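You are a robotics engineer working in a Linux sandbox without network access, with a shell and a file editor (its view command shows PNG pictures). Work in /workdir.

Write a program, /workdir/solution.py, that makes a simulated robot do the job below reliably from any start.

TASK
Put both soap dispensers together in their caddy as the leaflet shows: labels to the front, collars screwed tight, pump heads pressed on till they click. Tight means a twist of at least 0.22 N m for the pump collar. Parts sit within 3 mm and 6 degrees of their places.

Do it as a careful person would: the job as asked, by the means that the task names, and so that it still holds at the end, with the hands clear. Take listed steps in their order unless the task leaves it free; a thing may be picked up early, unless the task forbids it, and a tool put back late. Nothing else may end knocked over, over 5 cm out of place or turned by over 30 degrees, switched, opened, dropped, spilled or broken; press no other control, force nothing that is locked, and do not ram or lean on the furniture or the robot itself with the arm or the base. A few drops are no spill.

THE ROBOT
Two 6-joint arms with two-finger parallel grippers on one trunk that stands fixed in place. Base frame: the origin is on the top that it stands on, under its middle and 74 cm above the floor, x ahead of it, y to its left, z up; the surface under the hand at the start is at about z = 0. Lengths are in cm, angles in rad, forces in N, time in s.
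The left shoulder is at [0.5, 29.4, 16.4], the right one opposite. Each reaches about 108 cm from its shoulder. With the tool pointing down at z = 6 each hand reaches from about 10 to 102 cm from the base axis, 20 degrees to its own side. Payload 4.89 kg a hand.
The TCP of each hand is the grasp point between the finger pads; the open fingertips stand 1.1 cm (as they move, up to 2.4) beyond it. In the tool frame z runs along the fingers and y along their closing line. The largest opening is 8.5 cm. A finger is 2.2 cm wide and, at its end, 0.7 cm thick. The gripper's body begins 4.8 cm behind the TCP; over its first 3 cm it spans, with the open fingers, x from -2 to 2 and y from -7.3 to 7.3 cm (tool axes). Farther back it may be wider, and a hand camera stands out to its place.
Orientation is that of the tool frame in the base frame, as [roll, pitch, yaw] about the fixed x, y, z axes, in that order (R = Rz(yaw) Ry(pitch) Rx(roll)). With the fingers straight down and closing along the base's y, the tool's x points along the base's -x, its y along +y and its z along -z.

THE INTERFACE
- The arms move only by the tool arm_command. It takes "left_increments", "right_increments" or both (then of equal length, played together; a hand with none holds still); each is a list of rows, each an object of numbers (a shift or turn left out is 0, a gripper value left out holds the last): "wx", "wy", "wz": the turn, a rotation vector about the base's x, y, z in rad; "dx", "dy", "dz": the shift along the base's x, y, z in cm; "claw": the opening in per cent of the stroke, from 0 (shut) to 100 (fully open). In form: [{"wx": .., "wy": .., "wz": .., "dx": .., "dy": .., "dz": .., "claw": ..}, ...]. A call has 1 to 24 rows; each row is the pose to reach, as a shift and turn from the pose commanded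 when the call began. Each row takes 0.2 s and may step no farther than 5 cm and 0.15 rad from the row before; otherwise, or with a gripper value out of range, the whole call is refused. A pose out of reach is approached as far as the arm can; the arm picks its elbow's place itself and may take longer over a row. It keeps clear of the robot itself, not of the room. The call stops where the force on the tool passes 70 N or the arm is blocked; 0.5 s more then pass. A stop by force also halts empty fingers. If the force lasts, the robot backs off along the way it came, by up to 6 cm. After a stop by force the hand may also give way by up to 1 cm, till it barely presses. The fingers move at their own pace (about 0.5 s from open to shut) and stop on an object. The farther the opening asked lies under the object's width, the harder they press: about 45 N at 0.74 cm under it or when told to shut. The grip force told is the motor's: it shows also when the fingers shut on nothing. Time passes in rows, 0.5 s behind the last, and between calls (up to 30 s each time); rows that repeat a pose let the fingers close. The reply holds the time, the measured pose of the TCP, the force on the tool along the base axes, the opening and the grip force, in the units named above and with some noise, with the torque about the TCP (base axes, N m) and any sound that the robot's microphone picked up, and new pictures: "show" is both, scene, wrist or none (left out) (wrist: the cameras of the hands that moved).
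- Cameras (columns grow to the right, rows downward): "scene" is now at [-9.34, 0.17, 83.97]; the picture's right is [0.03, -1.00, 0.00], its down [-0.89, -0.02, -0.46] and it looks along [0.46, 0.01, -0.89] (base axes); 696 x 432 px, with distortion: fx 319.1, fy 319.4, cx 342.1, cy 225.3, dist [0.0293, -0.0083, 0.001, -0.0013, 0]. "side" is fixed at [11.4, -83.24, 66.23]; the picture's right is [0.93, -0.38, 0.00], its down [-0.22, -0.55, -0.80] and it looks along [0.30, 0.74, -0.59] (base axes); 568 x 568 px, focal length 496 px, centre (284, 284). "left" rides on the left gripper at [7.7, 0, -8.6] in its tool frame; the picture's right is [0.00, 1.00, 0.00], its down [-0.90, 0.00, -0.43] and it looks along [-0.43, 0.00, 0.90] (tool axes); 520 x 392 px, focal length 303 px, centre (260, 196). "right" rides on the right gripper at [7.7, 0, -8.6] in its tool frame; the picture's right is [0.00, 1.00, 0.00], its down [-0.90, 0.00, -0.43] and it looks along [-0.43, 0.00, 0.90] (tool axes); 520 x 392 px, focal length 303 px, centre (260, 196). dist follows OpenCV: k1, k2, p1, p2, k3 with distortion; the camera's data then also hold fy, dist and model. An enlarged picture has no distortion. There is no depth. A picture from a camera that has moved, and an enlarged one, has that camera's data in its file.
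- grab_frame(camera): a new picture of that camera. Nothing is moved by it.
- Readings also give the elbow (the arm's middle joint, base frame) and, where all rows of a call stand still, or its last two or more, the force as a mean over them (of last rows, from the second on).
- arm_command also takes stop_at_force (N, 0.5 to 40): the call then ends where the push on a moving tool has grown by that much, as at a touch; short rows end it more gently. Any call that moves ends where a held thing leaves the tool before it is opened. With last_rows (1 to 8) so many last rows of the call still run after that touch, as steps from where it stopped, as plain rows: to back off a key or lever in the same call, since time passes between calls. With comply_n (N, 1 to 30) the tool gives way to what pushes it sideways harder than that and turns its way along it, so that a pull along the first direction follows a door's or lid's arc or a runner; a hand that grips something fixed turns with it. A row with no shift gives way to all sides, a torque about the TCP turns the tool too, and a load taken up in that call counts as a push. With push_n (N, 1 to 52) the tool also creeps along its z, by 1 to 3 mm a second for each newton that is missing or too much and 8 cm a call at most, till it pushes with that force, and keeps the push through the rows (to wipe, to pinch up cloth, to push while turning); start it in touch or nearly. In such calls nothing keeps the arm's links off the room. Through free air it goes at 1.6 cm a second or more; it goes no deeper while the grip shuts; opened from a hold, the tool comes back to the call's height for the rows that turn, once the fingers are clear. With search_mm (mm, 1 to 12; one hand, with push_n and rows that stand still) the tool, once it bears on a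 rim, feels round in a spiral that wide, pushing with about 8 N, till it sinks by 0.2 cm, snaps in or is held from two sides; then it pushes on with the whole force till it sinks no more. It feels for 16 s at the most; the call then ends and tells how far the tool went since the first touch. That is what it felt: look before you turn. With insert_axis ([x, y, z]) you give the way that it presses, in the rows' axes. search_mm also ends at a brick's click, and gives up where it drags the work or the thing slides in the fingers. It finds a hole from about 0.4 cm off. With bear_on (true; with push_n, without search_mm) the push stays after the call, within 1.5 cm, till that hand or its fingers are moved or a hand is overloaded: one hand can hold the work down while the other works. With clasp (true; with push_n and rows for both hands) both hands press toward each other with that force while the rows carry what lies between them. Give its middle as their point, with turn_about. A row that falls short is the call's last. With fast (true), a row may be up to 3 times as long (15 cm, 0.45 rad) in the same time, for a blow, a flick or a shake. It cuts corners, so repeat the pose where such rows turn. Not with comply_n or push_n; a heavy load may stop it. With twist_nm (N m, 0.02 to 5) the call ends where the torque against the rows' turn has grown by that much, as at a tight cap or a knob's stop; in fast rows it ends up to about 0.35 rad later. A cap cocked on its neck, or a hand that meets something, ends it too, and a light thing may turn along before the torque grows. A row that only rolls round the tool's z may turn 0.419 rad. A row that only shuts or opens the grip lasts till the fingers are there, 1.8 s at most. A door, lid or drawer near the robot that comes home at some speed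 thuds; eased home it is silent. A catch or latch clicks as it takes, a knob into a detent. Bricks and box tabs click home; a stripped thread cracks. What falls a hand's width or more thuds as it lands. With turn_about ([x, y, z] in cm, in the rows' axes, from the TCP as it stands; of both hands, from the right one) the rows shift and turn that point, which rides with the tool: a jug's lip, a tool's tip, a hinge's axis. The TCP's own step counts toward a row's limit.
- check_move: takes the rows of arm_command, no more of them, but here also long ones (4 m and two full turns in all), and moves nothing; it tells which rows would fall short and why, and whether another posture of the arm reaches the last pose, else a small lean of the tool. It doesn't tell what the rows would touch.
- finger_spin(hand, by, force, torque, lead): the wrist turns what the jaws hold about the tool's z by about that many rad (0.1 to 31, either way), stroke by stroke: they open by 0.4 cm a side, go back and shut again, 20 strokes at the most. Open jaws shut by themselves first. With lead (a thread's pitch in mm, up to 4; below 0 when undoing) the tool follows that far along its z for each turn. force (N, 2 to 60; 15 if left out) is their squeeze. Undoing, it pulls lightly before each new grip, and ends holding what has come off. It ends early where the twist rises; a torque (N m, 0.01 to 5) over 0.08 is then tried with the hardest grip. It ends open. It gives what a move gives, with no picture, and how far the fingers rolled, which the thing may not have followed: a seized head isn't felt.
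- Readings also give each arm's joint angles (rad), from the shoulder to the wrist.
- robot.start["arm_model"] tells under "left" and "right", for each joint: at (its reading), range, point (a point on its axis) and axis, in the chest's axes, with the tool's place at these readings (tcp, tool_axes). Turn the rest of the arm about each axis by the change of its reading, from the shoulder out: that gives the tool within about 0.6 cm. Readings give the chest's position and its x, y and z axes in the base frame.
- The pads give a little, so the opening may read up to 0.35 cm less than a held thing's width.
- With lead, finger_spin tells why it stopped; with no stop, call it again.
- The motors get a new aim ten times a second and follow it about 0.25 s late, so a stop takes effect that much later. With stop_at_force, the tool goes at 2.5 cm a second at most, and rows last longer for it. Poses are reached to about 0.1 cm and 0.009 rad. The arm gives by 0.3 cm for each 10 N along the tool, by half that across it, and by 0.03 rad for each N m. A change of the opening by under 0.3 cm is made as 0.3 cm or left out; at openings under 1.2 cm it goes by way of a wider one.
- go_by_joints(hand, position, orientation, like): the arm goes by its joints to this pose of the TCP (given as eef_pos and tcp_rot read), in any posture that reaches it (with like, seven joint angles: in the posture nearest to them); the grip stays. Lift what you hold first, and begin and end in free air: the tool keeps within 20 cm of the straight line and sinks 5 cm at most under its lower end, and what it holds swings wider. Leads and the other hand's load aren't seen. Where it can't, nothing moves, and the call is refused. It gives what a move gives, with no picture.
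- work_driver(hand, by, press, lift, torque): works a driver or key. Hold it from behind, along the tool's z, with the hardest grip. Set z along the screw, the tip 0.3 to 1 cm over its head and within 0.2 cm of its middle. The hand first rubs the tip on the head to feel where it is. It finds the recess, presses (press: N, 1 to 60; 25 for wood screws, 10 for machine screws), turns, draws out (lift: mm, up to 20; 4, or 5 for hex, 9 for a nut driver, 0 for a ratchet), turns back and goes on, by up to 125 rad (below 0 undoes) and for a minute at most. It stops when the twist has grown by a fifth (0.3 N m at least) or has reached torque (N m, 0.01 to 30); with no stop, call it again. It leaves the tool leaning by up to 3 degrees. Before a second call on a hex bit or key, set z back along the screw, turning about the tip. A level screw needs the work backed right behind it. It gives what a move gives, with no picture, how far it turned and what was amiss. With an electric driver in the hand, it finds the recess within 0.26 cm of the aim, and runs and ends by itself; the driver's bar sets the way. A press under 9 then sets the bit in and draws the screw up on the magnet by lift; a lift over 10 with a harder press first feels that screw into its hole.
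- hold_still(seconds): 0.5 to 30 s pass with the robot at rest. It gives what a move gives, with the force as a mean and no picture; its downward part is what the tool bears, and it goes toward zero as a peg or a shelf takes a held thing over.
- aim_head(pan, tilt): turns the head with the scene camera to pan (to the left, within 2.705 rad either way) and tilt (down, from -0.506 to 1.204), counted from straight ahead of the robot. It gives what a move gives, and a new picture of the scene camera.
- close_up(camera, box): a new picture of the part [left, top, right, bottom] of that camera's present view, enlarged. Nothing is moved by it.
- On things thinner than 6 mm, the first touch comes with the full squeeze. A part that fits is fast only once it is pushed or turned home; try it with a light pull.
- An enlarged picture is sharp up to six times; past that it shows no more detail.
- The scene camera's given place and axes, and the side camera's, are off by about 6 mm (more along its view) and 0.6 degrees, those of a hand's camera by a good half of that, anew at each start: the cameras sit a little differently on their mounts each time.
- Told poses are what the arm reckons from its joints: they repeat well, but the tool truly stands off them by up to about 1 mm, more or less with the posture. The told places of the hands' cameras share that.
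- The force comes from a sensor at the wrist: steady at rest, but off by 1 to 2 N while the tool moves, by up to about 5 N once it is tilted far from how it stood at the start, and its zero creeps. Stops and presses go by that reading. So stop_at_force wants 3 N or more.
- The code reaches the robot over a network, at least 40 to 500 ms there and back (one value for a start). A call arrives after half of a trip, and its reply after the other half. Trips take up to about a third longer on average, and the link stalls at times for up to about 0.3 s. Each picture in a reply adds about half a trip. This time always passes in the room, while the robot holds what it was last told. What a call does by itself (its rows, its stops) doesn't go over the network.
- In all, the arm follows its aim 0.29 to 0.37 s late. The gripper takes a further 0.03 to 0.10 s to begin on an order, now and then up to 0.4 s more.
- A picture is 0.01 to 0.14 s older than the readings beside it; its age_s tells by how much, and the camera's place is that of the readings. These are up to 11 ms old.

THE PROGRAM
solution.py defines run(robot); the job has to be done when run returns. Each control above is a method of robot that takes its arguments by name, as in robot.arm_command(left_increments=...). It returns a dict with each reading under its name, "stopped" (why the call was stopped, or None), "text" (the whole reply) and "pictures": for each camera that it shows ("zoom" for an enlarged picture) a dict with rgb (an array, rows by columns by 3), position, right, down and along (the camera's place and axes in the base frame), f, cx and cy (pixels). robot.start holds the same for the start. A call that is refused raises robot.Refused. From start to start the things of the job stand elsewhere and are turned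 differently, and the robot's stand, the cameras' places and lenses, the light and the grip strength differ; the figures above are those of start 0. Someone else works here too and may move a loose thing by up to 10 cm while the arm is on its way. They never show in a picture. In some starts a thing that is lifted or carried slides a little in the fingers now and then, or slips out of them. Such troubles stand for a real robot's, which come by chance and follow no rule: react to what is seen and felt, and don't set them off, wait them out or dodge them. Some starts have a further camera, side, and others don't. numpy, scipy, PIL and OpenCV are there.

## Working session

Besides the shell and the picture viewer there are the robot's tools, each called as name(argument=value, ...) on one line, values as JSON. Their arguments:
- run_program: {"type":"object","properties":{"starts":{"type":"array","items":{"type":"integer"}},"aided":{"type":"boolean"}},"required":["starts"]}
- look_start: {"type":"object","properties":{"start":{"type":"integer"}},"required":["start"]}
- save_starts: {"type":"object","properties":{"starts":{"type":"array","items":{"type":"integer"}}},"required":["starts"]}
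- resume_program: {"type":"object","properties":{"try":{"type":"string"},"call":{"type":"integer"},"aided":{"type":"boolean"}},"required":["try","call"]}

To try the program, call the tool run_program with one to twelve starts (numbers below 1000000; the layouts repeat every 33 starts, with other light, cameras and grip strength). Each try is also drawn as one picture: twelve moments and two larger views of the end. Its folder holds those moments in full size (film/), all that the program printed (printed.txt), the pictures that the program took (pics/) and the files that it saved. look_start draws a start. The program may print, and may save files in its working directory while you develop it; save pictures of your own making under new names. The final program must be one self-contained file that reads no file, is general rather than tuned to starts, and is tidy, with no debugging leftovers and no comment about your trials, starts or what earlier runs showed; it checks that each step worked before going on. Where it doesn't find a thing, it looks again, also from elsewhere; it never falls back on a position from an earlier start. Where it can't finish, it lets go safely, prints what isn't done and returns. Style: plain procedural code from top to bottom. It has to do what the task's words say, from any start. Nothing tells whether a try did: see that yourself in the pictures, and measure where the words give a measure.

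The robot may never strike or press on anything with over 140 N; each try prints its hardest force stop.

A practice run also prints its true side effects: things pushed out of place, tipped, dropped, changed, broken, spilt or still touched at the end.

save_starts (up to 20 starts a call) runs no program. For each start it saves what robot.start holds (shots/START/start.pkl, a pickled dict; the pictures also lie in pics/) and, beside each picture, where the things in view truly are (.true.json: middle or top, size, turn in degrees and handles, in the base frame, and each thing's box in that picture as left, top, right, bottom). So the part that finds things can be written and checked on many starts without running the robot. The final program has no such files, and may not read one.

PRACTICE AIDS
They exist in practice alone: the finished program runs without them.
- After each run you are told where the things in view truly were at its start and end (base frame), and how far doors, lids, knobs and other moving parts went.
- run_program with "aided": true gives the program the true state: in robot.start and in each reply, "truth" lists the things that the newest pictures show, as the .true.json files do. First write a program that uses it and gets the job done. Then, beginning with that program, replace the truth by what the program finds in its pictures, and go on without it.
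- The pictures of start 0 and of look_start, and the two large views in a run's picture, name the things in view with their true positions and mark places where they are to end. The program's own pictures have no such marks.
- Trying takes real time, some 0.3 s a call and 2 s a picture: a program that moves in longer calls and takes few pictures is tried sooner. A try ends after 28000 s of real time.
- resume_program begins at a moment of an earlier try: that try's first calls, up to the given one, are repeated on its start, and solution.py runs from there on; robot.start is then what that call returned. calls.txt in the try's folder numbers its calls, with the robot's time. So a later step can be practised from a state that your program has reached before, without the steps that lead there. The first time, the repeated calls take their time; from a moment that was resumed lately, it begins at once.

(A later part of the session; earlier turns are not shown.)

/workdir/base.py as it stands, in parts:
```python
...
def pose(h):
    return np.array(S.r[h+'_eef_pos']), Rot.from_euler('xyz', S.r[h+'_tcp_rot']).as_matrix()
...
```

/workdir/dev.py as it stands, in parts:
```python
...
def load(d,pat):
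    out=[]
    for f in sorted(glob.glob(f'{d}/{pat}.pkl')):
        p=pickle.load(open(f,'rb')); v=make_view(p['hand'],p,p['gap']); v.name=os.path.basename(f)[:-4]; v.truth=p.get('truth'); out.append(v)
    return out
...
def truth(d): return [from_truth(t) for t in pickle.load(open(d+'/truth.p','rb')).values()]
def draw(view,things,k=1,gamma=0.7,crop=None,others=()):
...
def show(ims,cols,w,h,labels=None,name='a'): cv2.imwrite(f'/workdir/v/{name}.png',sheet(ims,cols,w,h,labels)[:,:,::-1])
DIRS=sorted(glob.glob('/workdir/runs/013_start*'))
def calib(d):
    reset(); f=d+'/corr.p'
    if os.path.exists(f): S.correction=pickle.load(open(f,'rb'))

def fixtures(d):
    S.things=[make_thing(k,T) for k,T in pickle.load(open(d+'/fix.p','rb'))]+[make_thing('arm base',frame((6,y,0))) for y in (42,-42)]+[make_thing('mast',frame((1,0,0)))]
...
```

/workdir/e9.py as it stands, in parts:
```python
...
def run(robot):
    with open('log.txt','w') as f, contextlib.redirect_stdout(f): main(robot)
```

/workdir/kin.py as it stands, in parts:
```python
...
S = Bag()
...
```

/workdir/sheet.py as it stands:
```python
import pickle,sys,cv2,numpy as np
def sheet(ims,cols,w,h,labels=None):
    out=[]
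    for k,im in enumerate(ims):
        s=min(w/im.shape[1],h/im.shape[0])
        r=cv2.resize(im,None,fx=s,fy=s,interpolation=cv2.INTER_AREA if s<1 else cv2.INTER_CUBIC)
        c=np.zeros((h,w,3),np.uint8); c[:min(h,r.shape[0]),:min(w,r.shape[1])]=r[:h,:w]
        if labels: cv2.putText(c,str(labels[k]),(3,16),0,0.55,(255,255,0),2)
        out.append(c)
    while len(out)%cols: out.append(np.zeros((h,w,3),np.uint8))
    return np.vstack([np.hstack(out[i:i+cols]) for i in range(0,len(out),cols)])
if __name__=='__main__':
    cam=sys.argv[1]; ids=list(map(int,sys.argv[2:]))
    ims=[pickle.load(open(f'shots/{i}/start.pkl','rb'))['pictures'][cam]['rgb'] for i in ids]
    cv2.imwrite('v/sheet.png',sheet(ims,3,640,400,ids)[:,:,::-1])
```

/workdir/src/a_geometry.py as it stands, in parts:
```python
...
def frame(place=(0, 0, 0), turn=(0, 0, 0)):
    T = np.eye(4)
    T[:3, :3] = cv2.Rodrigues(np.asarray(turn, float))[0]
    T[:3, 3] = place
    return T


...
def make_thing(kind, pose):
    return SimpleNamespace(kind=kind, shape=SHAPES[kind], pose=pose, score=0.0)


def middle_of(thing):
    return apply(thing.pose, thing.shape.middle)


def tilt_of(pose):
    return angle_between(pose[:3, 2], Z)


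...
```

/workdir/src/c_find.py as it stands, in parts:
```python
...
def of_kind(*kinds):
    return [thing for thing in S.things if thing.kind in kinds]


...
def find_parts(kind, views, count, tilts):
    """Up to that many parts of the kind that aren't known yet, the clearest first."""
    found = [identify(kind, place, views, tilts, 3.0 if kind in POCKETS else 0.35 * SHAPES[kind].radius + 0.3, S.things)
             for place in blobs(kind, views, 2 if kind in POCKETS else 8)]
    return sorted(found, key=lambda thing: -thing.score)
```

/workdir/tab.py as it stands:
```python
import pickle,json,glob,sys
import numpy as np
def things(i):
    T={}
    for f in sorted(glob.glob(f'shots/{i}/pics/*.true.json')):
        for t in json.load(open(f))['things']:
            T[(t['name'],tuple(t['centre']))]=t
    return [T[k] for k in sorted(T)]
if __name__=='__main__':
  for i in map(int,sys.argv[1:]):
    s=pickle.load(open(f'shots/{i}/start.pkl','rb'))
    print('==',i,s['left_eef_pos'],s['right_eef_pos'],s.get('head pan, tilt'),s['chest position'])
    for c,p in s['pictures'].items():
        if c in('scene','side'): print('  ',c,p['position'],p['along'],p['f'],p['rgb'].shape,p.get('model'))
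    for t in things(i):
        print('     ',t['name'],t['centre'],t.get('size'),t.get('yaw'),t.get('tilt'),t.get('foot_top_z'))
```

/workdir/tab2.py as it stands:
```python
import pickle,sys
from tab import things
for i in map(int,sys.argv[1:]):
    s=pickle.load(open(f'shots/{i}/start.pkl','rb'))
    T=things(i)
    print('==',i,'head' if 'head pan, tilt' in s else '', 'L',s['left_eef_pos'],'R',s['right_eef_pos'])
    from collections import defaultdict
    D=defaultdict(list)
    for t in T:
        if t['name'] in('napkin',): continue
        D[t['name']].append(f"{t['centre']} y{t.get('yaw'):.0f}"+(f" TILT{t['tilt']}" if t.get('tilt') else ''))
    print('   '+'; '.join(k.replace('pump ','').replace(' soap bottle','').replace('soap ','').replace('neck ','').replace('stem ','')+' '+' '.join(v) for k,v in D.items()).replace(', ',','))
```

```bash
cd /workdir && cat kin.py dev.py; cat e9.py
```

```text
import numpy as np, cv2, pickle, os, sys, time
from types import SimpleNamespace as Bag
from scipy.spatial.transform import Rotation

S = Bag()
HANDS = ('left', 'right')
UP = np.array([0., 0, 1])
def unit(v):
    v = np.asarray(v, float); return v / np.linalg.norm(v)
def turn(w): return cv2.Rodrigues(np.asarray(w, float))[0]
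def rotvec(R): return Rotation.from_matrix(R).as_rotvec()
def frame(p=(0, 0, 0), w=(0, 0, 0)):
    T = np.eye(4); T[:3, :3] = turn(w); T[:3, 3] = p; return T
def inverse(T):
    I = np.eye(4); I[:3, :3] = T[:3, :3].T; I[:3, 3] = -T[:3, :3].T @ T[:3, 3]; return I
def apply(T, P): return np.asarray(P, float) @ T[:3, :3].T + T[:3, 3]
def shifted(T, d):
    T = T.copy(); T[:3, 3] += d; return T
FLIP = frame(w=(0, np.pi, 0))
def downward(p, yaw): return frame(p, (0, 0, yaw)) @ FLIP
MOUNT = frame((7.7, 0, -8.6), (0, -0.445, 0)) @ frame(w=(0, 0, np.pi / 2))
TURNING = [0, 1, 3, 4, 5, 6]
def init(robot):
    S.robot = robot; S.now = robot.start; S.arm = {}; S.truth = {}
    for h in HANDS:
        m = robot.start['arm_model'][h]
        tool = np.eye(4); tool[:3, :3] = np.array(m['tool_axes']).T; tool[:3, 3] = m['tcp']
        chest = np.eye(4); chest[:3, :3] = np.array(robot.start['chest axes']).T; chest[:3, 3] = robot.start['chest position']
        S.arm[h] = Bag(at=np.array(m['at'])[TURNING], range=np.array(m['range'])[TURNING], point=apply(chest, np.array(m['point'])[TURNING]),
                       axis=np.array(m['axis'])[TURNING] @ chest[:3, :3].T, tool=chest @ tool)
def joints(h): return np.array(S.now[h + '_joint angles'])[TURNING]
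def tool(h): return frame(S.now[h + '_eef_pos'], Rotation.from_euler('xyz', S.now[h + '_tcp_rot']).as_rotvec())
def chain(h, q):
    a = S.arm[h]; T = np.eye(4); pts, axes = [], []
    for p, w, d in zip(a.point, a.axis, q - a.at):
        pts.append(apply(T, p)); axes.append(T[:3, :3] @ w)
        J = frame(w=w * d); J[:3, 3] = p - J[:3, :3] @ p
        T = T @ J
    return np.array(pts), np.array(axes), T @ a.tool
def solve(h, T, q):
    q = q.copy()
    for _ in range(40):
        pts, axes, N = chain(h, q)
        e = np.r_[T[:3, 3] - N[:3, 3], 20 * rotvec(T[:3, :3] @ N[:3, :3].T)]
        if np.linalg.norm(e) < 0.01: return q
        J = np.vstack([np.cross(axes, N[:3, 3] - pts).T, 20 * axes.T])
        d = np.linalg.solve(J.T @ J + 0.5 * np.eye(6), J.T @ e)
        q += d * min(1, 0.5 / np.abs(d).max())
    return None
def posture(h, T):
    q = solve(h, T, S.arm[h].at)
    if q is None: return None
    q[5] = (q[5] + np.pi) % (2 * np.pi) - np.pi
    r = S.arm[h].range
    return q if np.all((q > r[:, 0]) & (q < r[:, 1])) else None
def rows_to(h, poses, claw=None):
    T0 = tool(h); rows = []
    for T in poses:
        v = np.r_[T[:3, 3] - T0[:3, 3], rotvec(T[:3, :3] @ T0[:3, :3].T)]
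        rows.append(dict(zip(('dx', 'dy', 'dz', 'wx', 'wy', 'wz'), map(float, v))))
        if claw is not None: rows[-1]['claw'] = float(claw / 8.5 * 100)
    return rows
def send(h, rows, **k):
    S.now = S.robot.arm_command(**{h + '_increments': rows}, **k); return S.now
def between(A, B, step=4.5, angle=0.135):
    w = rotvec(B[:3, :3] @ A[:3, :3].T); d = B[:3, 3] - A[:3, 3]
    n = max(1, int(np.ceil(max(np.linalg.norm(d) / step, np.linalg.norm(w) / angle))))
    out = []
    for s in np.arange(1, n + 1) / n:
        T = frame(A[:3, 3] + s * d); T[:3, :3] = turn(s * w) @ A[:3, :3]; out.append(T)
    return out
def play(h, poses, claw=None, **k):
    for i in range(0, len(poses), 24):
        send(h, rows_to(h, poses[i:i + 24], claw), **k)
        if S.now['stopped']: return False
    ok = np.linalg.norm(tool(h)[:3, 3] - poses[-1][:3, 3]) < 0.5
    if not ok: print('SHORT', tool(h)[:3, 3], poses[-1][:3, 3]); extra()
    return ok
def line(h, T, claw=None, step=4.5, **k): return play(h, between(tool(h), T, step), claw, **k)
def swing(h, T, claw=None):
    q0, q1 = joints(h), posture(h, T)
    if q1 is None: print('no posture', T[:3, 3]); return False
    for n in range(2, 200):
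        P = [tool(h)] + [chain(h, q0 + (q1 - q0) * s)[2] for s in np.arange(1, n) / n] + [T]
        if all(len(between(a, b, 4.7, 0.143)) == 1 for a, b in zip(P, P[1:])): break
    return play(h, P[1:], claw)
def eye_at(eye, at, down):
    a = unit(np.subtract(at, eye)); r = unit(np.cross(down, a))
    C = frame(eye); C[:3, :3] = np.array([r, np.cross(a, r), a]).T
    return C @ inverse(MOUNT)
def snap(h, name, box=None):
    r = S.robot.grab_frame(camera=h) if box is None else S.robot.close_up(camera=h, box=[int(b) for b in box])
    p = dict(r['pictures'][h if box is None else 'zoom'])
    p.update(hand=h, tool=tool(h), gap=S.now[h + '_finger_gap'], q=joints(h), truth=r.get('truth', []))
    for t in p['truth']: S.truth[(t['name'],) + tuple(np.round(t['centre']))] = t
    S.last = p['truth']
    if name: pickle.dump(p, open(name + '.pkl', 'wb'))
    return p
def zm(h, X, size, name):
    x, y, z = apply(inverse(tool(h) @ MOUNT), X); u, v = 260 + 302.6 * x / z, 196 + 302.6 * y / z
    hh = min(196, max(size * 302.6 / z / 2, 33)); ww = hh * 520 / 392
    u = np.clip(u, ww, 520 - ww); v = np.clip(v, hh, 392 - hh)
    return snap(h, name, [u - ww, v - hh, u + ww, v + hh])
def brief(h):
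    r = S.now; print(h, 't', r['clock'], r[h + '_eef_pos'], r[h + '_tcp_rot'], 'F', r[h + '_contact_force'], 'T', r[h + '_torque'], 'gap', r[h + '_finger_gap'], r[h + '_grip_force'], (r['stopped'] or '')[:70]); extra()
def extra():
    L = [l for l in S.now['text'].split('\n') if not l.startswith(('left_', 'right_', 'chest', 'clock', 'head pan', 'stops so far')) and 'joints allow' not in l and 'force on the tool changed by as much' not in l]
    if L: print('   |', L)
def tr(name=None):
    for t in S.last:
        if name is None or name in t['name']: print('   ', t['name'], t['centre'], t.get('yaw'), t.get('tilt'), t.get('foot_top_z'))
def grip(h, gap): send(h, rows_to(h, [tool(h)], gap)); brief(h)
def up(h, dz): line(h, shifted(tool(h), (0, 0, dz)))
def D(x, y, z, a=0): return downward((x, y, z), np.radians(a))
import glob,pickle,time,sys,os
for _f in sorted(glob.glob('/workdir/src/[a-y]_*.py')): exec(compile(open(_f).read(),_f,'exec'))
from sheet import sheet
np.set_printoptions(precision=3,suppress=True,linewidth=200)
M0=frame((7.7,0,-8.6),(0,-0.4446,0))@turned(Z,90)
def reset():
    S.mount={h:M0 for h in HANDS}; S.correction={h:np.eye(4) for h in HANDS}; S.things=[]
def load(d,pat):
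    out=[]
    for f in sorted(glob.glob(f'{d}/{pat}.pkl')):
        p=pickle.load(open(f,'rb')); v=make_view(p['hand'],p,p['gap']); v.name=os.path.basename(f)[:-4]; v.truth=p.get('truth'); out.append(v)
    return out
NAMES={'soap caddy':'caddy','hand soap bottle':'amber bottle','dish soap bottle':'green bottle','neck seal':'seal','pump insert':'insert','pump collar':'collar','stem sleeve':'sleeve','pump head':'head','linen basket':'basket','leaflet':'leaflet','bottle board':'bottle board','pump board':'pump board'}
def from_truth(t):
    k=NAMES.get(t['name'])
    if k is None: return None
    T=turned(Z,t['yaw']-90); T[:3,3]=t['centre']-T[:3,:3]@SHAPES[k].middle
    if k in('caddy','leaflet','basket','bottle board','pump board'): T[2,3]=0
    elif not t['tilt']: T[2,3]=t['foot_top_z'][0]
    th=make_thing(k,T); th.tilt=t['tilt']; th.centre=np.array(t['centre']); return th
def truth(d): return [from_truth(t) for t in pickle.load(open(d+'/truth.p','rb')).values()]
def draw(view,things,k=1,gamma=0.7,crop=None,others=()):
    im=cv2.resize((255*(view.rgb/255.)**gamma).astype('u1'),None,fx=k,fy=k,interpolation=cv2.INTER_CUBIC)
    for t in things:
        if t is None: continue
        P,T,L,O,w=outline(t.shape,t.pose,eye_pose(view)[:3,3],[view.fingers,*others])
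        for (u,v),o in zip((project(view,P)+.5)*k-.5,O):
            if 0<=u<im.shape[1]-1 and 0<=v<im.shape[0]-1: im[int(round(v)),int(round(u))]=(0,255,0) if o.any() else (255,0,255); im[int(round(v)),int(round(u))+1 if u<im.shape[1]-2 else 0]=im[int(round(v)),int(round(u))]
    if crop is not None:
        c=(project(view,crop[0])+.5)*k; r=int(crop[1]*pixels_per_cm(view,crop[0])*k/2); im=cv2.getRectSubPix(im,(2*r,2*r),(float(round(c[0]))-.5,float(round(c[1]))-.5))
    return im[::-1,::-1].copy()
def show(ims,cols,w,h,labels=None,name='a'): cv2.imwrite(f'/workdir/v/{name}.png',sheet(ims,cols,w,h,labels)[:,:,::-1])
DIRS=sorted(glob.glob('/workdir/runs/013_start*'))
def calib(d):
    reset(); f=d+'/corr.p'
    if os.path.exists(f): S.correction=pickle.load(open(f,'rb'))

def fixtures(d):
    S.things=[make_thing(k,T) for k,T in pickle.load(open(d+'/fix.p','rb'))]+[make_thing('arm base',frame((6,y,0))) for y in (42,-42)]+[make_thing('mast',frame((1,0,0)))]
def err(t,T):
    g=min((x for x in T if x and (x.kind==t.kind or 1)),key=lambda x:np.linalg.norm(x.centre-middle_of(t))); return g,middle_of(t)-g.centre
import io,contextlib
def main(robot):
    init(robot)
    V={'left':[((48,22,46),(34,42,0)),((31,15,46),(25,30,0)),((38,4,46),(36,6,0))],'right':[((32,-12,46),(32,-12,0)),((42,-27,46),(39,-27,0))]}
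    P={'left':D(50,26,40),'right':D(48,-44,40)}
    for h in HANDS: up(h,8)
    swing('right',P['right'])
    for h in HANDS:
        for i,(e,a) in enumerate(V[h]):
            swing(h,eye_at(e,a,(1,0,0))); print(h,i,joints(h)); snap(h,f's_{h}_{i}')
        T=list(S.truth.values()); c=np.array([t for t in T if t['name']=='soap caddy'][0]['centre'])
        for i,(z,a) in enumerate(((32,0),(22,0),(22,90),(22,-90))):
            swing(h,D(c[0],c[1],z,a)); zm(h,c,20,f'k_{h}_{i}')
        swing(h,D(c[0],c[1],26,0),3.0)
        snap(h,f'f_{h}',(165,225,355,345)); 
        for i,t in enumerate(T):
            n=t['name']; X=np.array(t['centre']); k=n.split()[-1]
            if k not in ('bottle','seal','collar','head','sleeve','insert'): continue
            if (X[1]>4 or k in('bottle','seal'))!=(h=='left'): continue
            if k=='bottle':
                for j,d in enumerate(((8,-10,32),(14,8,32))):
                    if swing(h,eye_at(X+d,X,(1,0,0)),8.5): zm(h,X,18,f'c_{k}_{i}_{j}')
                continue
            if k=='insert': X=X+(0,0,5)
            z=max(X[2]+13,22 if k!='sleeve' else 18)
            up(h,max(0,28-tool(h)[2,3]))
            A=D(X[0],X[1],z)
            if np.hypot(X[0]-6,X[1]-42)<27:
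                d=unit((X[0]-6,X[1]-42,0)); A=frame(X,np.cross(UP,d)*0.5)@D(0,0,z-X[2])
            if swing(h,shifted(A,(0,0,max(0,26-z))),3.5) and line(h,A): zm(h,X,{'seal':6,'collar':7,'head':9,'sleeve':4,'insert':7}[k],f'c_{k}_{i}_0')
        up(h,max(0,36-tool(h)[2,3]))
        if h=='left':
            swing(h,eye_at((36,42,46),(34,42,0),(1,0,0)),8.5); snap(h,'s_left_3')
            swing(h,D(46,46,40))
    pickle.dump(S.truth,open('truth.p','wb'))
def run(robot):
    with open('log.txt','w') as f, contextlib.redirect_stdout(f): main(robot)
```

```bash
cd /workdir && cat t_bot.py t_small.py sheet.py; ls runs/013_start132 | head -80; python tab2.py 0 1 2 | head -80
```

```text
from dev import *
ims=[]
for d in DIRS:
    calib(d); fixtures(d); T=truth(d); V=load(d,'s_*_[012]')
    for k in ('green bottle','amber bottle'):
        t0=time.time(); F=find_parts(k,V,1,LEANS[k]); t=F[0]; g=[x for x in T if x and x.kind==k][0]; S.things.append(t); t1=time.time()-t0
        i=[j for j,x in enumerate(T) if x is g][0]; W=load(d,f'c_bottle_{i}_*'); u=make_thing(k,t.pose); settle(u,W,.4,all_but(t))
        print(d[-3:],k[:5],['%.2f'%x.score for x in F],middle_of(t)-g.centre,'tilt %.0f/%d'%(tilt_of(t.pose),g.tilt),t.level,'| close %.2f'%u.score,middle_of(u)-g.centre,'%.1f'%tilt_of(u.pose),'%.0f'%((yaw_of(u.pose)-yaw_of(g.pose)+45)%90-45),'%.1fs'%t1,flush=True)
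        t.pose=u.pose
        if d[-3:] in ('132','137','140','141'): ims+=[draw(w,[u],1,crop=(middle_of(u),15)) for w in W]
    pickle.dump([(t.kind,t.pose) for t in S.things[-2:]],open(d+'/bot.p','wb'))
show(ims,4,480,480)
from dev import *
kinds=sys.argv[1].split(','); n=int(sys.argv[2]); ims=[];lab=[]
for kind in kinds:
  E=[];k=0
  for d in DIRS:
    calib(d); T=truth(d)
    for v in load(d,f'c_{kind}_*'):
        t0=T[int(v.name.split('_')[2])]
        if t0.tilt: continue
        t=make_thing(kind,t0.pose.copy())
        s=fit(t,[v],[.3,.3,.02,.002,.002,.05],0.12); e=t.pose[:3,3]-t0.pose[:3,3]
        t2=make_thing(kind,t.pose.copy()); fit(t2,[v],[.5,.5,.5,.002,.002,.05],0.02)
        E.append([s,*e,t2.pose[2,3]-t0.pose[2,3]])
        if k<n and v.name[-3] in sys.argv[3:]+list('0123456789') and (len(E)%3==1):
            k+=1; ims.append(draw(v,[t],2,crop=(apply(t.pose,(t.shape.middle[0],0,t.shape.middle[2] if kind!='insert' else 11.5)),{'seal':4,'collar':5,'sleeve':2.6,'head':7,'insert':6}[kind]))); lab.append(d[-3:]+' %.2f'%s)
  E=np.array(E); print(kind,len(E),E.mean(0),E.std(0),E[:,0].min(),abs(E[:,1:]).max(0))
show(ims,4,480,480,lab)
import pickle,sys,cv2,numpy as np
def sheet(ims,cols,w,h,labels=None):
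    out=[]
    for k,im in enumerate(ims):
        s=min(w/im.shape[1],h/im.shape[0])
        r=cv2.resize(im,None,fx=s,fy=s,interpolation=cv2.INTER_AREA if s<1 else cv2.INTER_CUBIC)
        c=np.zeros((h,w,3),np.uint8); c[:min(h,r.shape[0]),:min(w,r.shape[1])]=r[:h,:w]
        if labels: cv2.putText(c,str(labels[k]),(3,16),0,0.55,(255,255,0),2)
        out.append(c)
    while len(out)%cols: out.append(np.zeros((h,w,3),np.uint8))
    return np.vstack([np.hstack(out[i:i+cols]) for i in range(0,len(out),cols)])
if __name__=='__main__':
    cam=sys.argv[1]; ids=list(map(int,sys.argv[2:]))
    ims=[pickle.load(open(f'shots/{i}/start.pkl','rb'))['pictures'][cam]['rgb'] for i in ids]
    cv2.imwrite('v/sheet.png',sheet(ims,3,640,400,ids)[:,:,::-1])
bot.p
c_bottle_1_0.pkl
c_bottle_1_1.pkl
c_bottle_5_0.pkl
c_collar_11_0.pkl
c_collar_9_0.pkl
c_head_10_0.pkl
c_head_12_0.pkl
c_insert_3_0.pkl
c_insert_7_0.pkl
c_seal_2_0.pkl
c_seal_6_0.pkl
c_sleeve_4_0.pkl
c_sleeve_8_0.pkl
calls.txt
corr.p
f_left.pkl
f_right.pkl
film
film.png
fix.p
k_left_0.pkl
k_left_1.pkl
k_left_2.pkl
k_left_3.pkl
k_right_0.pkl
k_right_1.pkl
k_right_2.pkl
k_right_3.pkl
log.txt
pics
printed.txt
s_left_0.pkl
s_left_1.pkl
s_left_2.pkl
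s_left_3.pkl
s_right_0.pkl
s_right_1.pkl
solution.py
truth.p
== 0 head L [55.85, 5.49, 30.53] R [61.16, -43.61, 27.13]
   dish [43.7,41.1,6.1] y-130 TILT12; hand [26.4,8.6,5.3] y103 TILT56; leaflet [58.3,0.0,13.3] y-93; linen basket [37.0,-55.5,3.3] y-90; seal [26.9,24.2,1.4] y69 [30.4,34.0,1.4] y-135; collar [28.0,-33.0,2.0] y-90 [28.0,-17.0,2.0] y-90; head [34.6,-29.5,2.1] y-90 [34.6,-20.5,2.1] y-90; insert [43.5,-29.5,8.1] y-90 [43.5,-20.5,8.1] y-90; caddy [31.6,-1.8,1.8] y-76; sleeve [17.2,4.9,0.6] y-58 [20.7,-25.7,0.6] y8
== 1  L [56.47, 19.92, 28.53] R [62.07, -24.96, 31.64]
   bottle board [32.4,32.3,0.7] y-91; dish [34.3,25.9,6.7] y-7; hand [19.6,5.2,5.7] y-55; leaflet [59.8,8.0,13.3] y-93; seal [43.2,38.1,0.9] y110 TILT44 [44.6,14.6,0.4] y87; board [36.0,-15.0,5.7] y-90; collar [26.8,-22.2,2.0] y-109 [28.0,-7.0,2.0] y-90; head [34.6,-19.5,2.1] y-90 [34.6,-10.5,2.1] y-90; insert [43.5,-19.5,8.1] y-90 [43.5,-10.5,8.1] y-90; caddy [34.0,10.0,1.8] y-90; sleeve [20.1,-2.7,0.6] y57 [33.0,-2.4,0.6] y-60
== 2  L [65.12, 27.0, 30.95] R [61.86, -37.25, 30.15]
   dish [21.3,19.1,5.7] y124; hand [40.4,51.0,6.1] y62 TILT13; leaflet [60.8,7.7,13.3] y-81; linen basket [37.0,-45.5,3.3] y-90; seal [20.1,31.5,0.4] y143 [44.1,6.8,0.4] y46; collar [28.0,-7.0,2.0] y-90 [29.3,-24.4,2.0] y6; head [34.7,-19.5,2.1] y-90 [34.7,-10.5,2.1] y-90; insert [43.5,-19.5,8.1] y-90 [43.5,-10.5,8.1] y-90; caddy [34.0,10.0,1.8] y-90; sleeve [20.8,3.8,0.6] y33 [24.6,5.2,0.6] y-50
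```

View /workdir/start0/pics/000_scene.png

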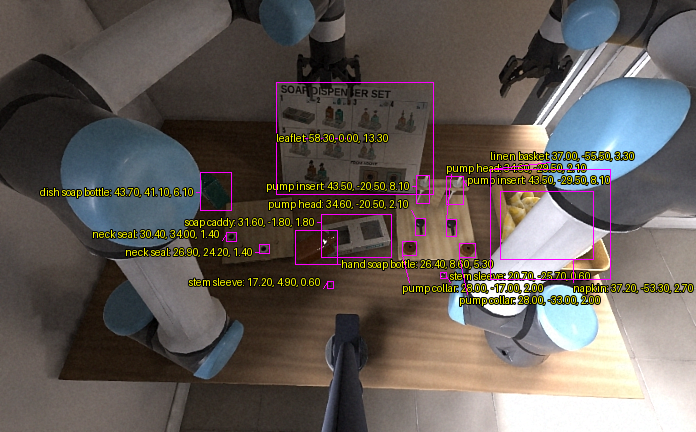

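```bash
cd /workdir && cat > t_sp.py <<'E'
from dev import *
def known(d):
    calib(d); fixtures(d)
    T=truth(d)
    for k,P in pickle.load(open(d+'/bot.p','rb')): S.things.append(make_thing(k,P))
    b=of_kind('pump board')[0]
    for p in RACK_PLACES: S.things.append(make_thing('insert',b.pose@frame(p)))
    return T
if __name__=='__main__':
  for d in DIRS:
    T=known(d); V=load(d,'s_*')
    for k in ('head','collar','seal','sleeve'):
        t0=time.time(); F=find_parts(k,V,2,LEANS[k]); t1=time.time()-t0
        G=[x for x in T if x and x.kind==k]
        def tag(t):
            g=min(G,key=lambda g:np.linalg.norm(g.centre[:2]-middle_of(t)[:2])); e=np.linalg.norm(g.centre[:2]-middle_of(t)[:2])
            return ('*%.2f(e%.1f t%.0f/%d)'%(t.score,e,tilt_of(t.pose),g.tilt)) if e<1.5 else '%.2f'%t.score
        print(d[-3:],k,' '.join(tag(t) for t in F),'%.1fs'%t1,flush=True)
        S.things+=F[:2]
E
python t_sp.py; python - <<'E'
import sys; sys.path.insert(0,'/workdir')
from dev import *
d=DIRS[5]; calib(d); V=load(d,'s_*'); show([draw(v,[]) for v in V],3,520,392,[v.name for v in V])
E
```

```text
132 head *0.42(e0.1 t12/0) *0.38(e0.2 t0/0) 0.27 0.24 0.23 0.23 0.13 0.11 74.0s
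132 collar *0.48(e0.1 t8/0) *0.47(e0.3 t0/0) 0.39 0.23 0.21 0.17 0.12 0.09 42.1s
132 seal *0.52(e0.2 t0/0) *0.48(e0.2 t0/0) 0.26 0.25 0.25 0.15 0.14 0.11 36.2s
132 sleeve 0.39 *0.26(e0.1 t0/0) *0.23(e0.2 t0/0) 0.21 0.16 0.15 0.14 0.13 14.8s
133 head *0.44(e0.1 t0/0) *0.43(e0.1 t0/0) 0.24 0.24 0.22 0.22 0.20 0.14 80.0s
133 collar *0.58(e0.0 t0/0) *0.54(e0.1 t0/0) 0.48 0.28 0.25 0.22 0.17 0.13 40.4s
133 seal *0.52(e0.1 t0/0) *0.40(e0.0 t43/44) 0.32 0.26 0.21 0.19 0.18 0.11 31.2s
133 sleeve 0.46 0.32 *0.31(e0.1 t0/0) 0.31 *0.30(e0.1 t0/0) 0.27 0.21 0.19 11.9s
134 head *0.39(e0.1 t5/0) *0.36(e0.0 t0/0) 0.27 0.25 0.25 0.20 0.15 0.12 65.0s
134 collar *0.47(e0.1 t0/0) *0.46(e0.1 t0/0) 0.32 0.29 0.28 0.15 0.14 0.13 33.4s
134 seal *0.56(e0.3 t0/0) *0.49(e0.2 t0/0) 0.23 0.21 0.18 0.18 0.14 0.13 28.4s
134 sleeve 0.44 0.42 0.39 0.38 *0.34(e0.3 t0/0) *0.34(e0.2 t0/0) 0.31 0.18 13.5s
135 head *0.43(e0.1 t0/0) *0.39(e0.1 t0/0) 0.32 0.27 0.25 0.25 0.25 0.19 61.2s
135 collar *0.49(e0.1 t0/0) *0.47(e0.2 t0/0) 0.26 0.19 0.16 0.14 0.13 0.11 26.2s
Still running in the background as job /tmp/bash_jobs.1000/beb9463dee94 (pid 3070).
```

View /workdir/v/a.png

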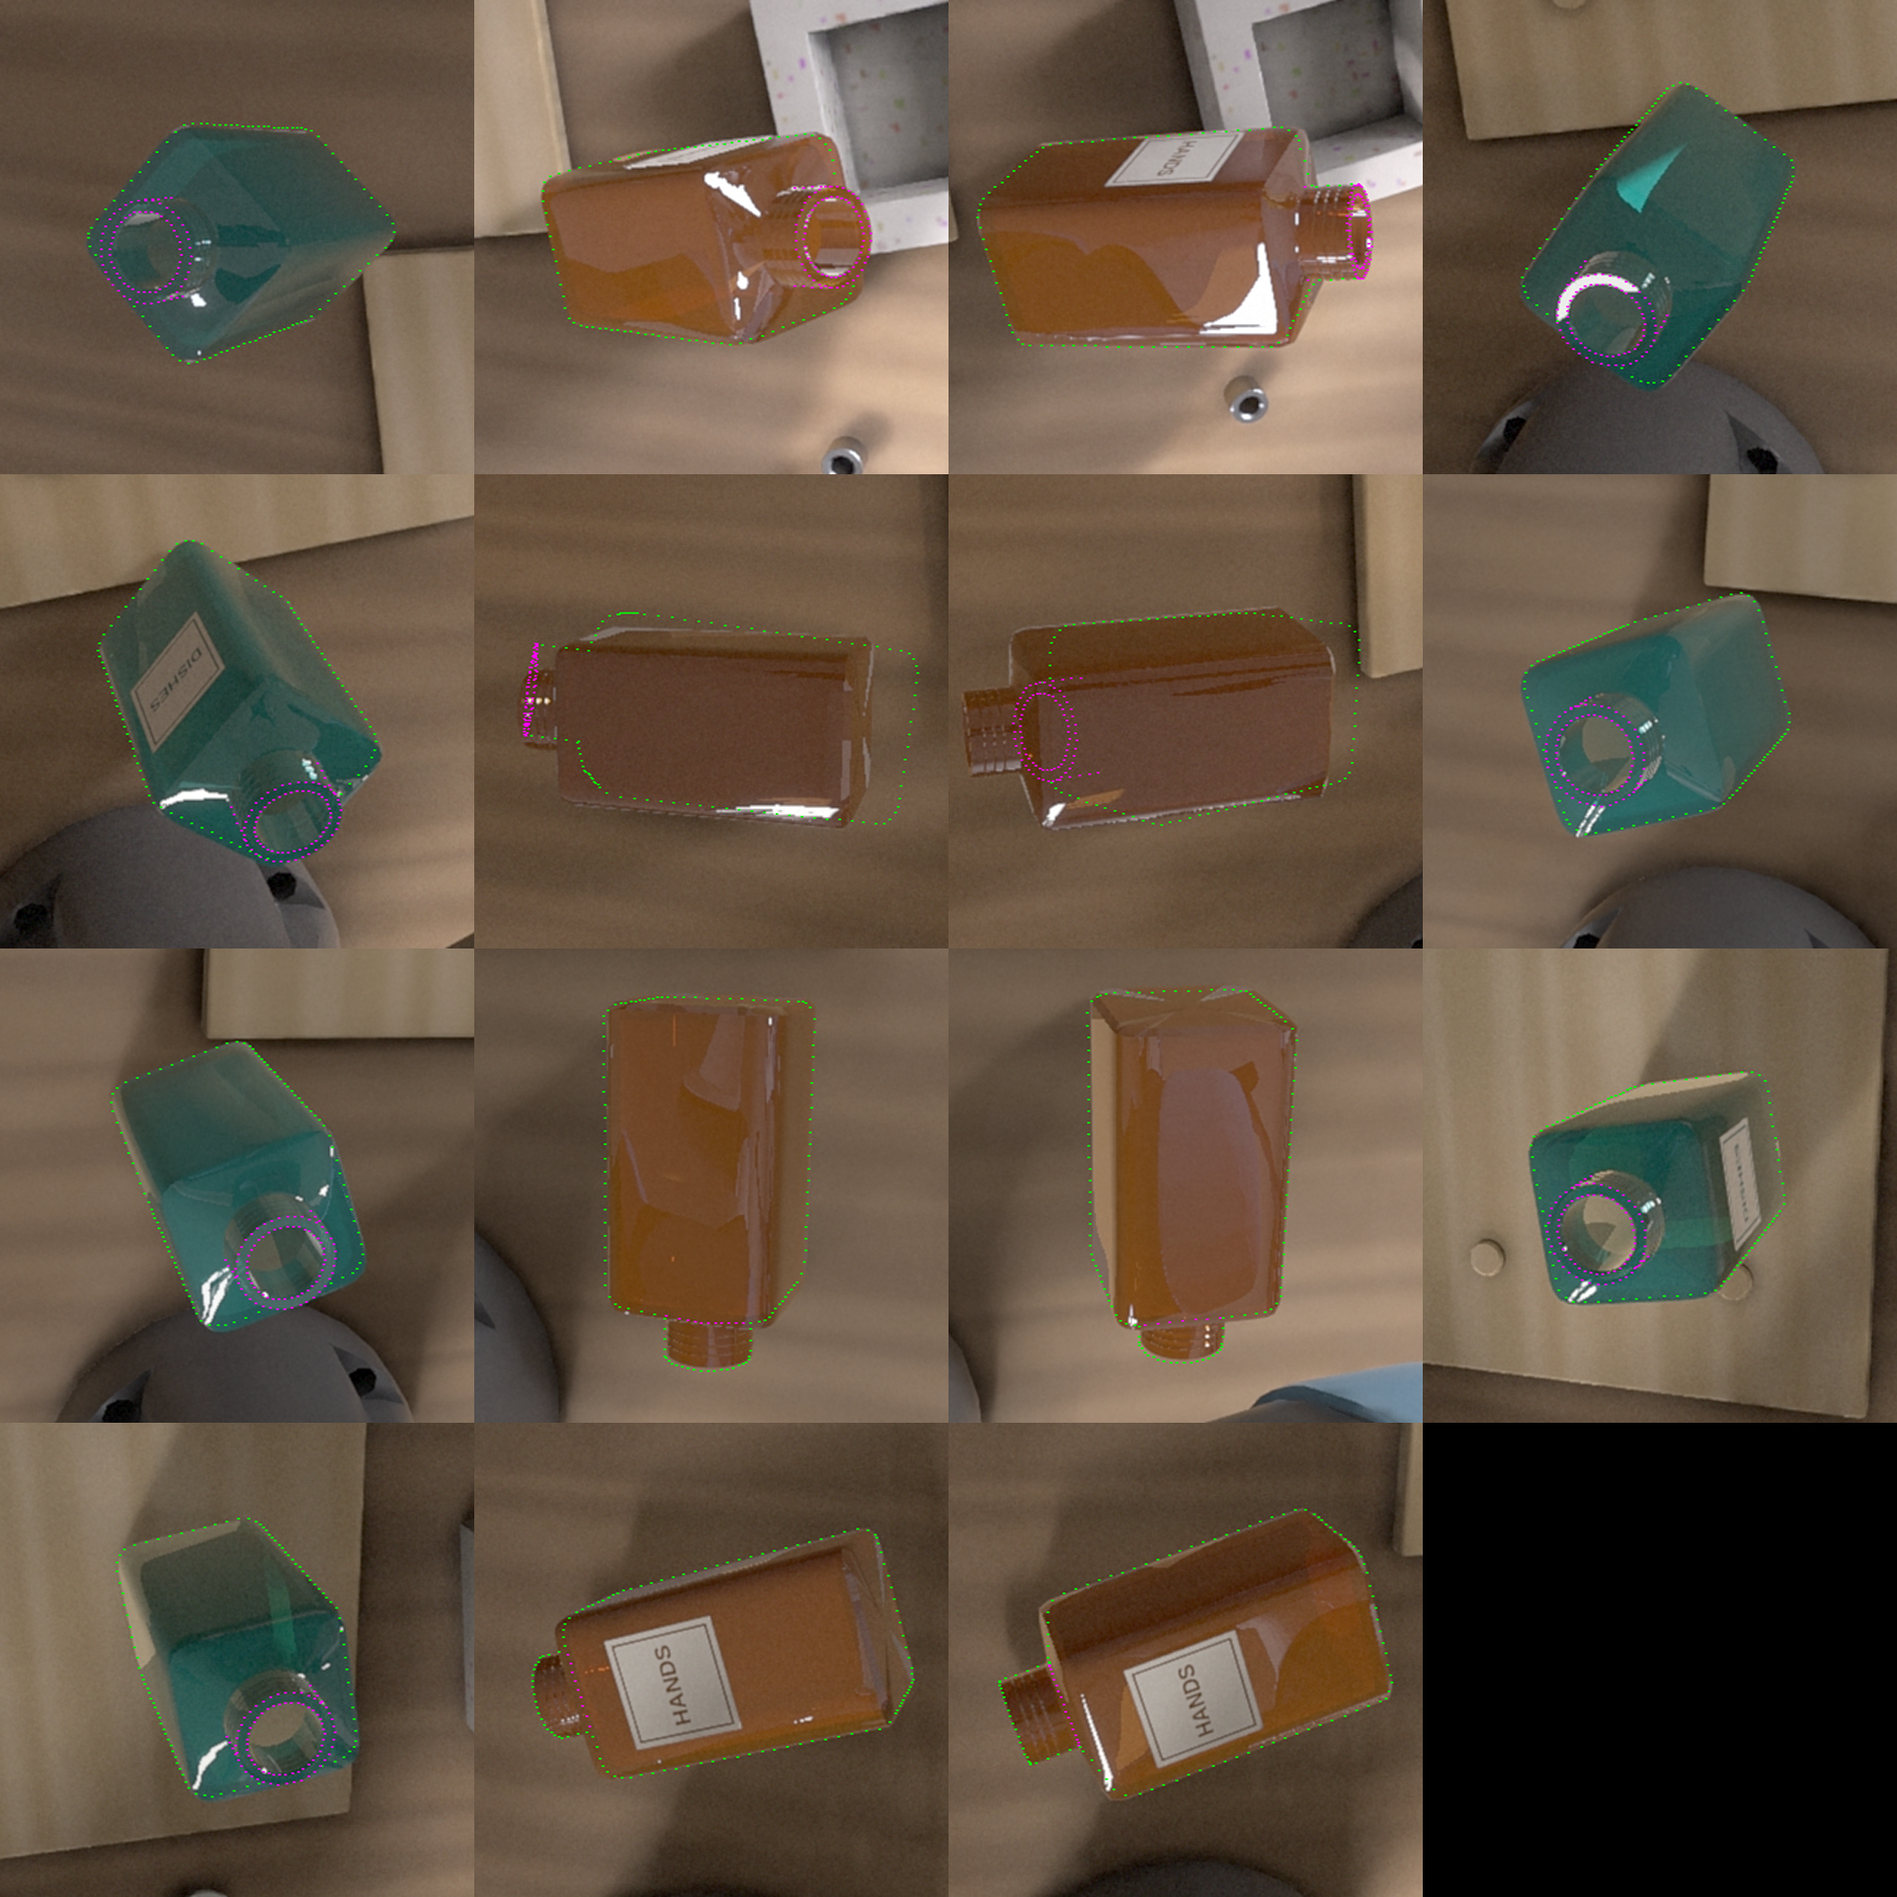

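```bash
cd /workdir && kill -- -$(cat /tmp/bash_jobs.1000/beb9463dee94/pid); cat > /tmp/p.py <<'E'
import sys; sys.path.insert(0,'/workdir')
from t_sp import *
import cProfile,pstats
d=DIRS[0]; T=known(d); V=load(d,'s_*')
print({k:(len(s.point),[len(p) for p in s.planes]) for k,s in SHAPES.items()})
cProfile.run("find_parts('collar',V,2,LEANS['collar'])",'/tmp/prof'); pstats.Stats('/tmp/prof').sort_stats('tottime').print_stats(14)
E
python /tmp/p.py | cut -c1-220; nproc; python -c "
import numpy; numpy.show_config()" | grep -i -E "name|thread" | head
```

```text
{'caddy': (246, [6]), 'bottle board': (164, [6]), 'pump board': (252, [6, 6, 6]), 'leaflet': (196, [6, 5]), 'basket': (196, [18]), 'amber bottle': (1224, [98, 42]), 'green bottle': (1224, [98, 42]), 'seal': (600, [42, 42
Fri Dec 25 10:07:58 2026    /tmp/prof

         5033104 function calls (5026978 primitive calls) in 50.767 seconds

   Ordered by: internal time
   List reduced from 188 to 14 due to restriction <14>

   ncalls  tottime  percall  cumtime  percall filename:lineno(function)
    30555   10.988    0.000   16.793    0.001 /workdir/src/a_geometry.py:203(screened)
   453374    7.386    0.000    7.386    0.000 {method 'reduce' of 'numpy.ufunc' objects}
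     5905    5.225    0.001   26.281    0.004 /workdir/src/a_geometry.py:218(blocked)
     5905    3.887    0.001   38.472    0.007 /workdir/src/a_geometry.py:231(outline)
   151281    2.442    0.000    2.573    0.000 /workdir/src/a_geometry.py:44(apply)
      331    1.624    0.005    9.890    0.030 /workdir/src/b_vision.py:85(rate)
     4950    1.382    0.000   37.839    0.008 /workdir/src/b_vision.py:124(measure)
    46270    1.111    0.000    1.884    0.000 /workdir/src/a_geometry.py:37(inverse)
    10113    0.832    0.000    0.832    0.000 {remap}


2
      "name": "gcc",
      "name": "cython",
      "name": "gcc",
      "name": "scipy-openblas",
      "openblas configuration": "OpenBLAS 0.3.30  USE64BITINT DYNAMIC_ARCH NO_AFFINITY Haswell MAX_THREADS=64",
      "name": "scipy-openblas",
      "openblas configuration": "OpenBLAS 0.3.30  USE64BITINT DYNAMIC_ARCH NO_AFFINITY Haswell MAX_THREADS=64",
numpy/__config__.py:155: UserWarning: Install `pyyaml` for better output
  warnings.warn("Install `pyyaml` for better output", stacklevel=1)
```

```bash
cd /workdir && grep -h -E "grip\(|stop_at_force|finger_spin|twist_nm|push_n|search_mm" e[2-8].py | cut -c1-230 | head -50; python - <<'E'
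import pickle
s=pickle.load(open('shots/0/start.pkl','rb')); print(s.keys()); print(s['arm_model']['left']); print(s['arm_model']['right']['axis']); print({k:v for k,v in s['pictures']['left'].items() if k!='rgb'})
s=pickle.load(open('shots/1/start.pkl','rb')); print(s['arm_model']['left']['at'])
E
```

```text
        grip(h,0)
        grip(h,7)
    grip(h,3.4)
    grip(h,2.2); zm(h,[x,y,0.8],5,'b_grip'); tr('seal')
    cmd(h,[row((0,0,0))]*6,push_n=12); brief(h); extra()
    grip(h,4); up(h,5); extra()
    grip(h,0); zm(h,[x,y,12.5],6,'c_grip'); tr('insert')
    grip(h,2.5); up(h,6); zm('right',T+[0,0,13],5,'c_done');tr('insert'); zm(h,T+[0,0,13],6,'c_top')
    grip(h,2.8); zm(h,[x,y,2],6,'d_grip'); tr('collar')
    grip(h,2.8); zm(h,[x,y,2],6,'d_grip'); tr('collar')
    S.r=robot.finger_spin(hand=h,by=20,force=20,torque=0.3,lead=3); brief(h); extra()
    grip(h,4.5)
    S.r=robot.finger_spin(hand=h,by=25,force=20,torque=0.3,lead=3); brief(h); extra()
    p,R=pose(h); grip(h,4.5); fine(h,T+[0,0,13.6],D(0)); grip(h,0)
    cmd(h,[row((0,0,0),(0,0,-0.03*(i+1))) for i in range(12)],twist_nm=0.25); brief(h); extra()
    grip(h,4.5); up(h,6)
    fine(h,[x,y,2.7],D(0)); grip(h,0.9); zm(h,[x,y,0.8],4,'e_grip'); tr('sleeve')
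    grip(h,2.6); up(h,6); zm(h,T+[0,0,14],5,'e_done');tr('sleeve')
    fine(h,[x,y,4.25],D(0)); grip(h,0); zm(h,[x-1,y,3],7,'f_grip'); tr('head')
    grip(h,4); up(h,6); zm(h,T+[0,0,15],7,'f_done');tr()
    play(h,between(tool(h),shifted(tool(h),(0,0,-d)),step),stop_at_force=f); brief(h)
    up(h,8); swing(h,D(x0,y0,20,30)); line(h,D(x0,y0,13.7,30),4.6); grip(h,0)
        play(h,[T@frame(w=(0,0,0.02*(i+1))) for i in range(12)],twist_nm=0.27); brief(h)
    grip(h,4.6); up(h,7); zm(h,(x0,y0,13),6,'d_done');tr('collar');tr('caddy');tr('dish');tr('insert')
    swing(h,D(x,y,22),3); line(h,D(x,y,2.7)); grip(h,0.9); zm(h,[x,y,0.8],4,'e_grip'); tr('sleeve')
    grip(h,2.6); up(h,7); zm(h,(x0,y0,14),5,'e_done');tr('sleeve')
    swing(h,D(x,y,24),4); line(h,D(x,y,4.25)); grip(h,0); zm(h,[x-1,y,3],7,'f_grip'); tr('head')
    grip(h,4); up(h,8); zm(h,(x0,y0,15),7,'f_done');tr('head');tr('insert');tr('sleeve')
        grip(h,g); p=snap('right',f'g_y{g}'); p['other']=tool(h); pickle.dump(p,open(f'g_y{g}.pkl','wb'))
        grip(h,g); p=snap('right',f'g_x{g}'); p['other']=tool(h); pickle.dump(p,open(f'g_x{g}.pkl','wb'))
dict_keys(['stopped', 'text', 'clock', 'left_eef_pos', 'left_tcp_rot', 'left_contact_force', 'left_torque', 'left_finger_gap', 'left_grip_force', 'left_joint angles', 'left_elbow', 'right_eef_pos', 'right_tcp_rot', 'right_contact_force', 'right_torque', 'right_finger_gap', 'right_grip_force', 'right_joint angles', 'right_elbow', 'chest position', 'chest axes', 'head pan, tilt', 'pictures', 'arm_model'])
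{'at': [0.41329, 0.26704, 0.0, 1.37165, 1.63852, 1.5708, 0.41399], 'range': [[-2.96706, 2.96706], [-1.65806, 1.95477], [0.0, 0.0], [0.03491, 2.86234], [-1.15192, 4.76475], [-2.96706, 2.96706], [-3.05433, 3.05433]], 'point': [[6.0, 42.0, 0.0], [0.46, 29.36, 0.0], [0.46, 29.36, 0.0], [15.99, 36.86, 41.0], [51.8, 21.15, 38.34], [46.7, 9.52, 38.34], [55.86, 5.5, 28.34]], 'axis': [[0.0, 0.0, -1.0], [0.4017, 0.9158, 0.0], [0.0, 0.0, 0.0], [0.4017, 0.9158, 0.0], [-0.4017, -0.9158, 0.0], [0.9158, -0.4017, -0.0002], [0.0002, 0.0, 1.0]], 'slides': [False, False, False, False, False, False, False], 'tcp': [55.85, 5.5, 14.13], 'tool_axes': [[-1.0, -0.0007, 0.0002], [-0.0007, 1.0, 0.0], [-0.0002, 0.0, -1.0]]}
[[0.0, 0.0, 1.0], [0.2711, 0.9625, 0.0], [0.0, 0.0, 0.0], [0.2711, 0.9625, 0.0], [-0.2711, -0.9625, 0.0], [-0.9625, 0.2711, -0.0003], [0.0004, 0.0004, -1.0]]
{'position': array([48.09,  5.55, 39.12]), 'right': array([ 4.e-04,  1.e+00, -3.e-04]), 'down': array([ 9.026e-01, -3.000e-04,  4.305e-01]), 'along': array([ 4.305e-01, -4.000e-04, -9.026e-01]), 'f': 302.6, 'cx': 260.0, 'cy': 196.0, 'age_s': 0.025}
[0.16633, 0.11013, 0.0, 1.61216, 1.72299, 1.57027, 0.1665]
```

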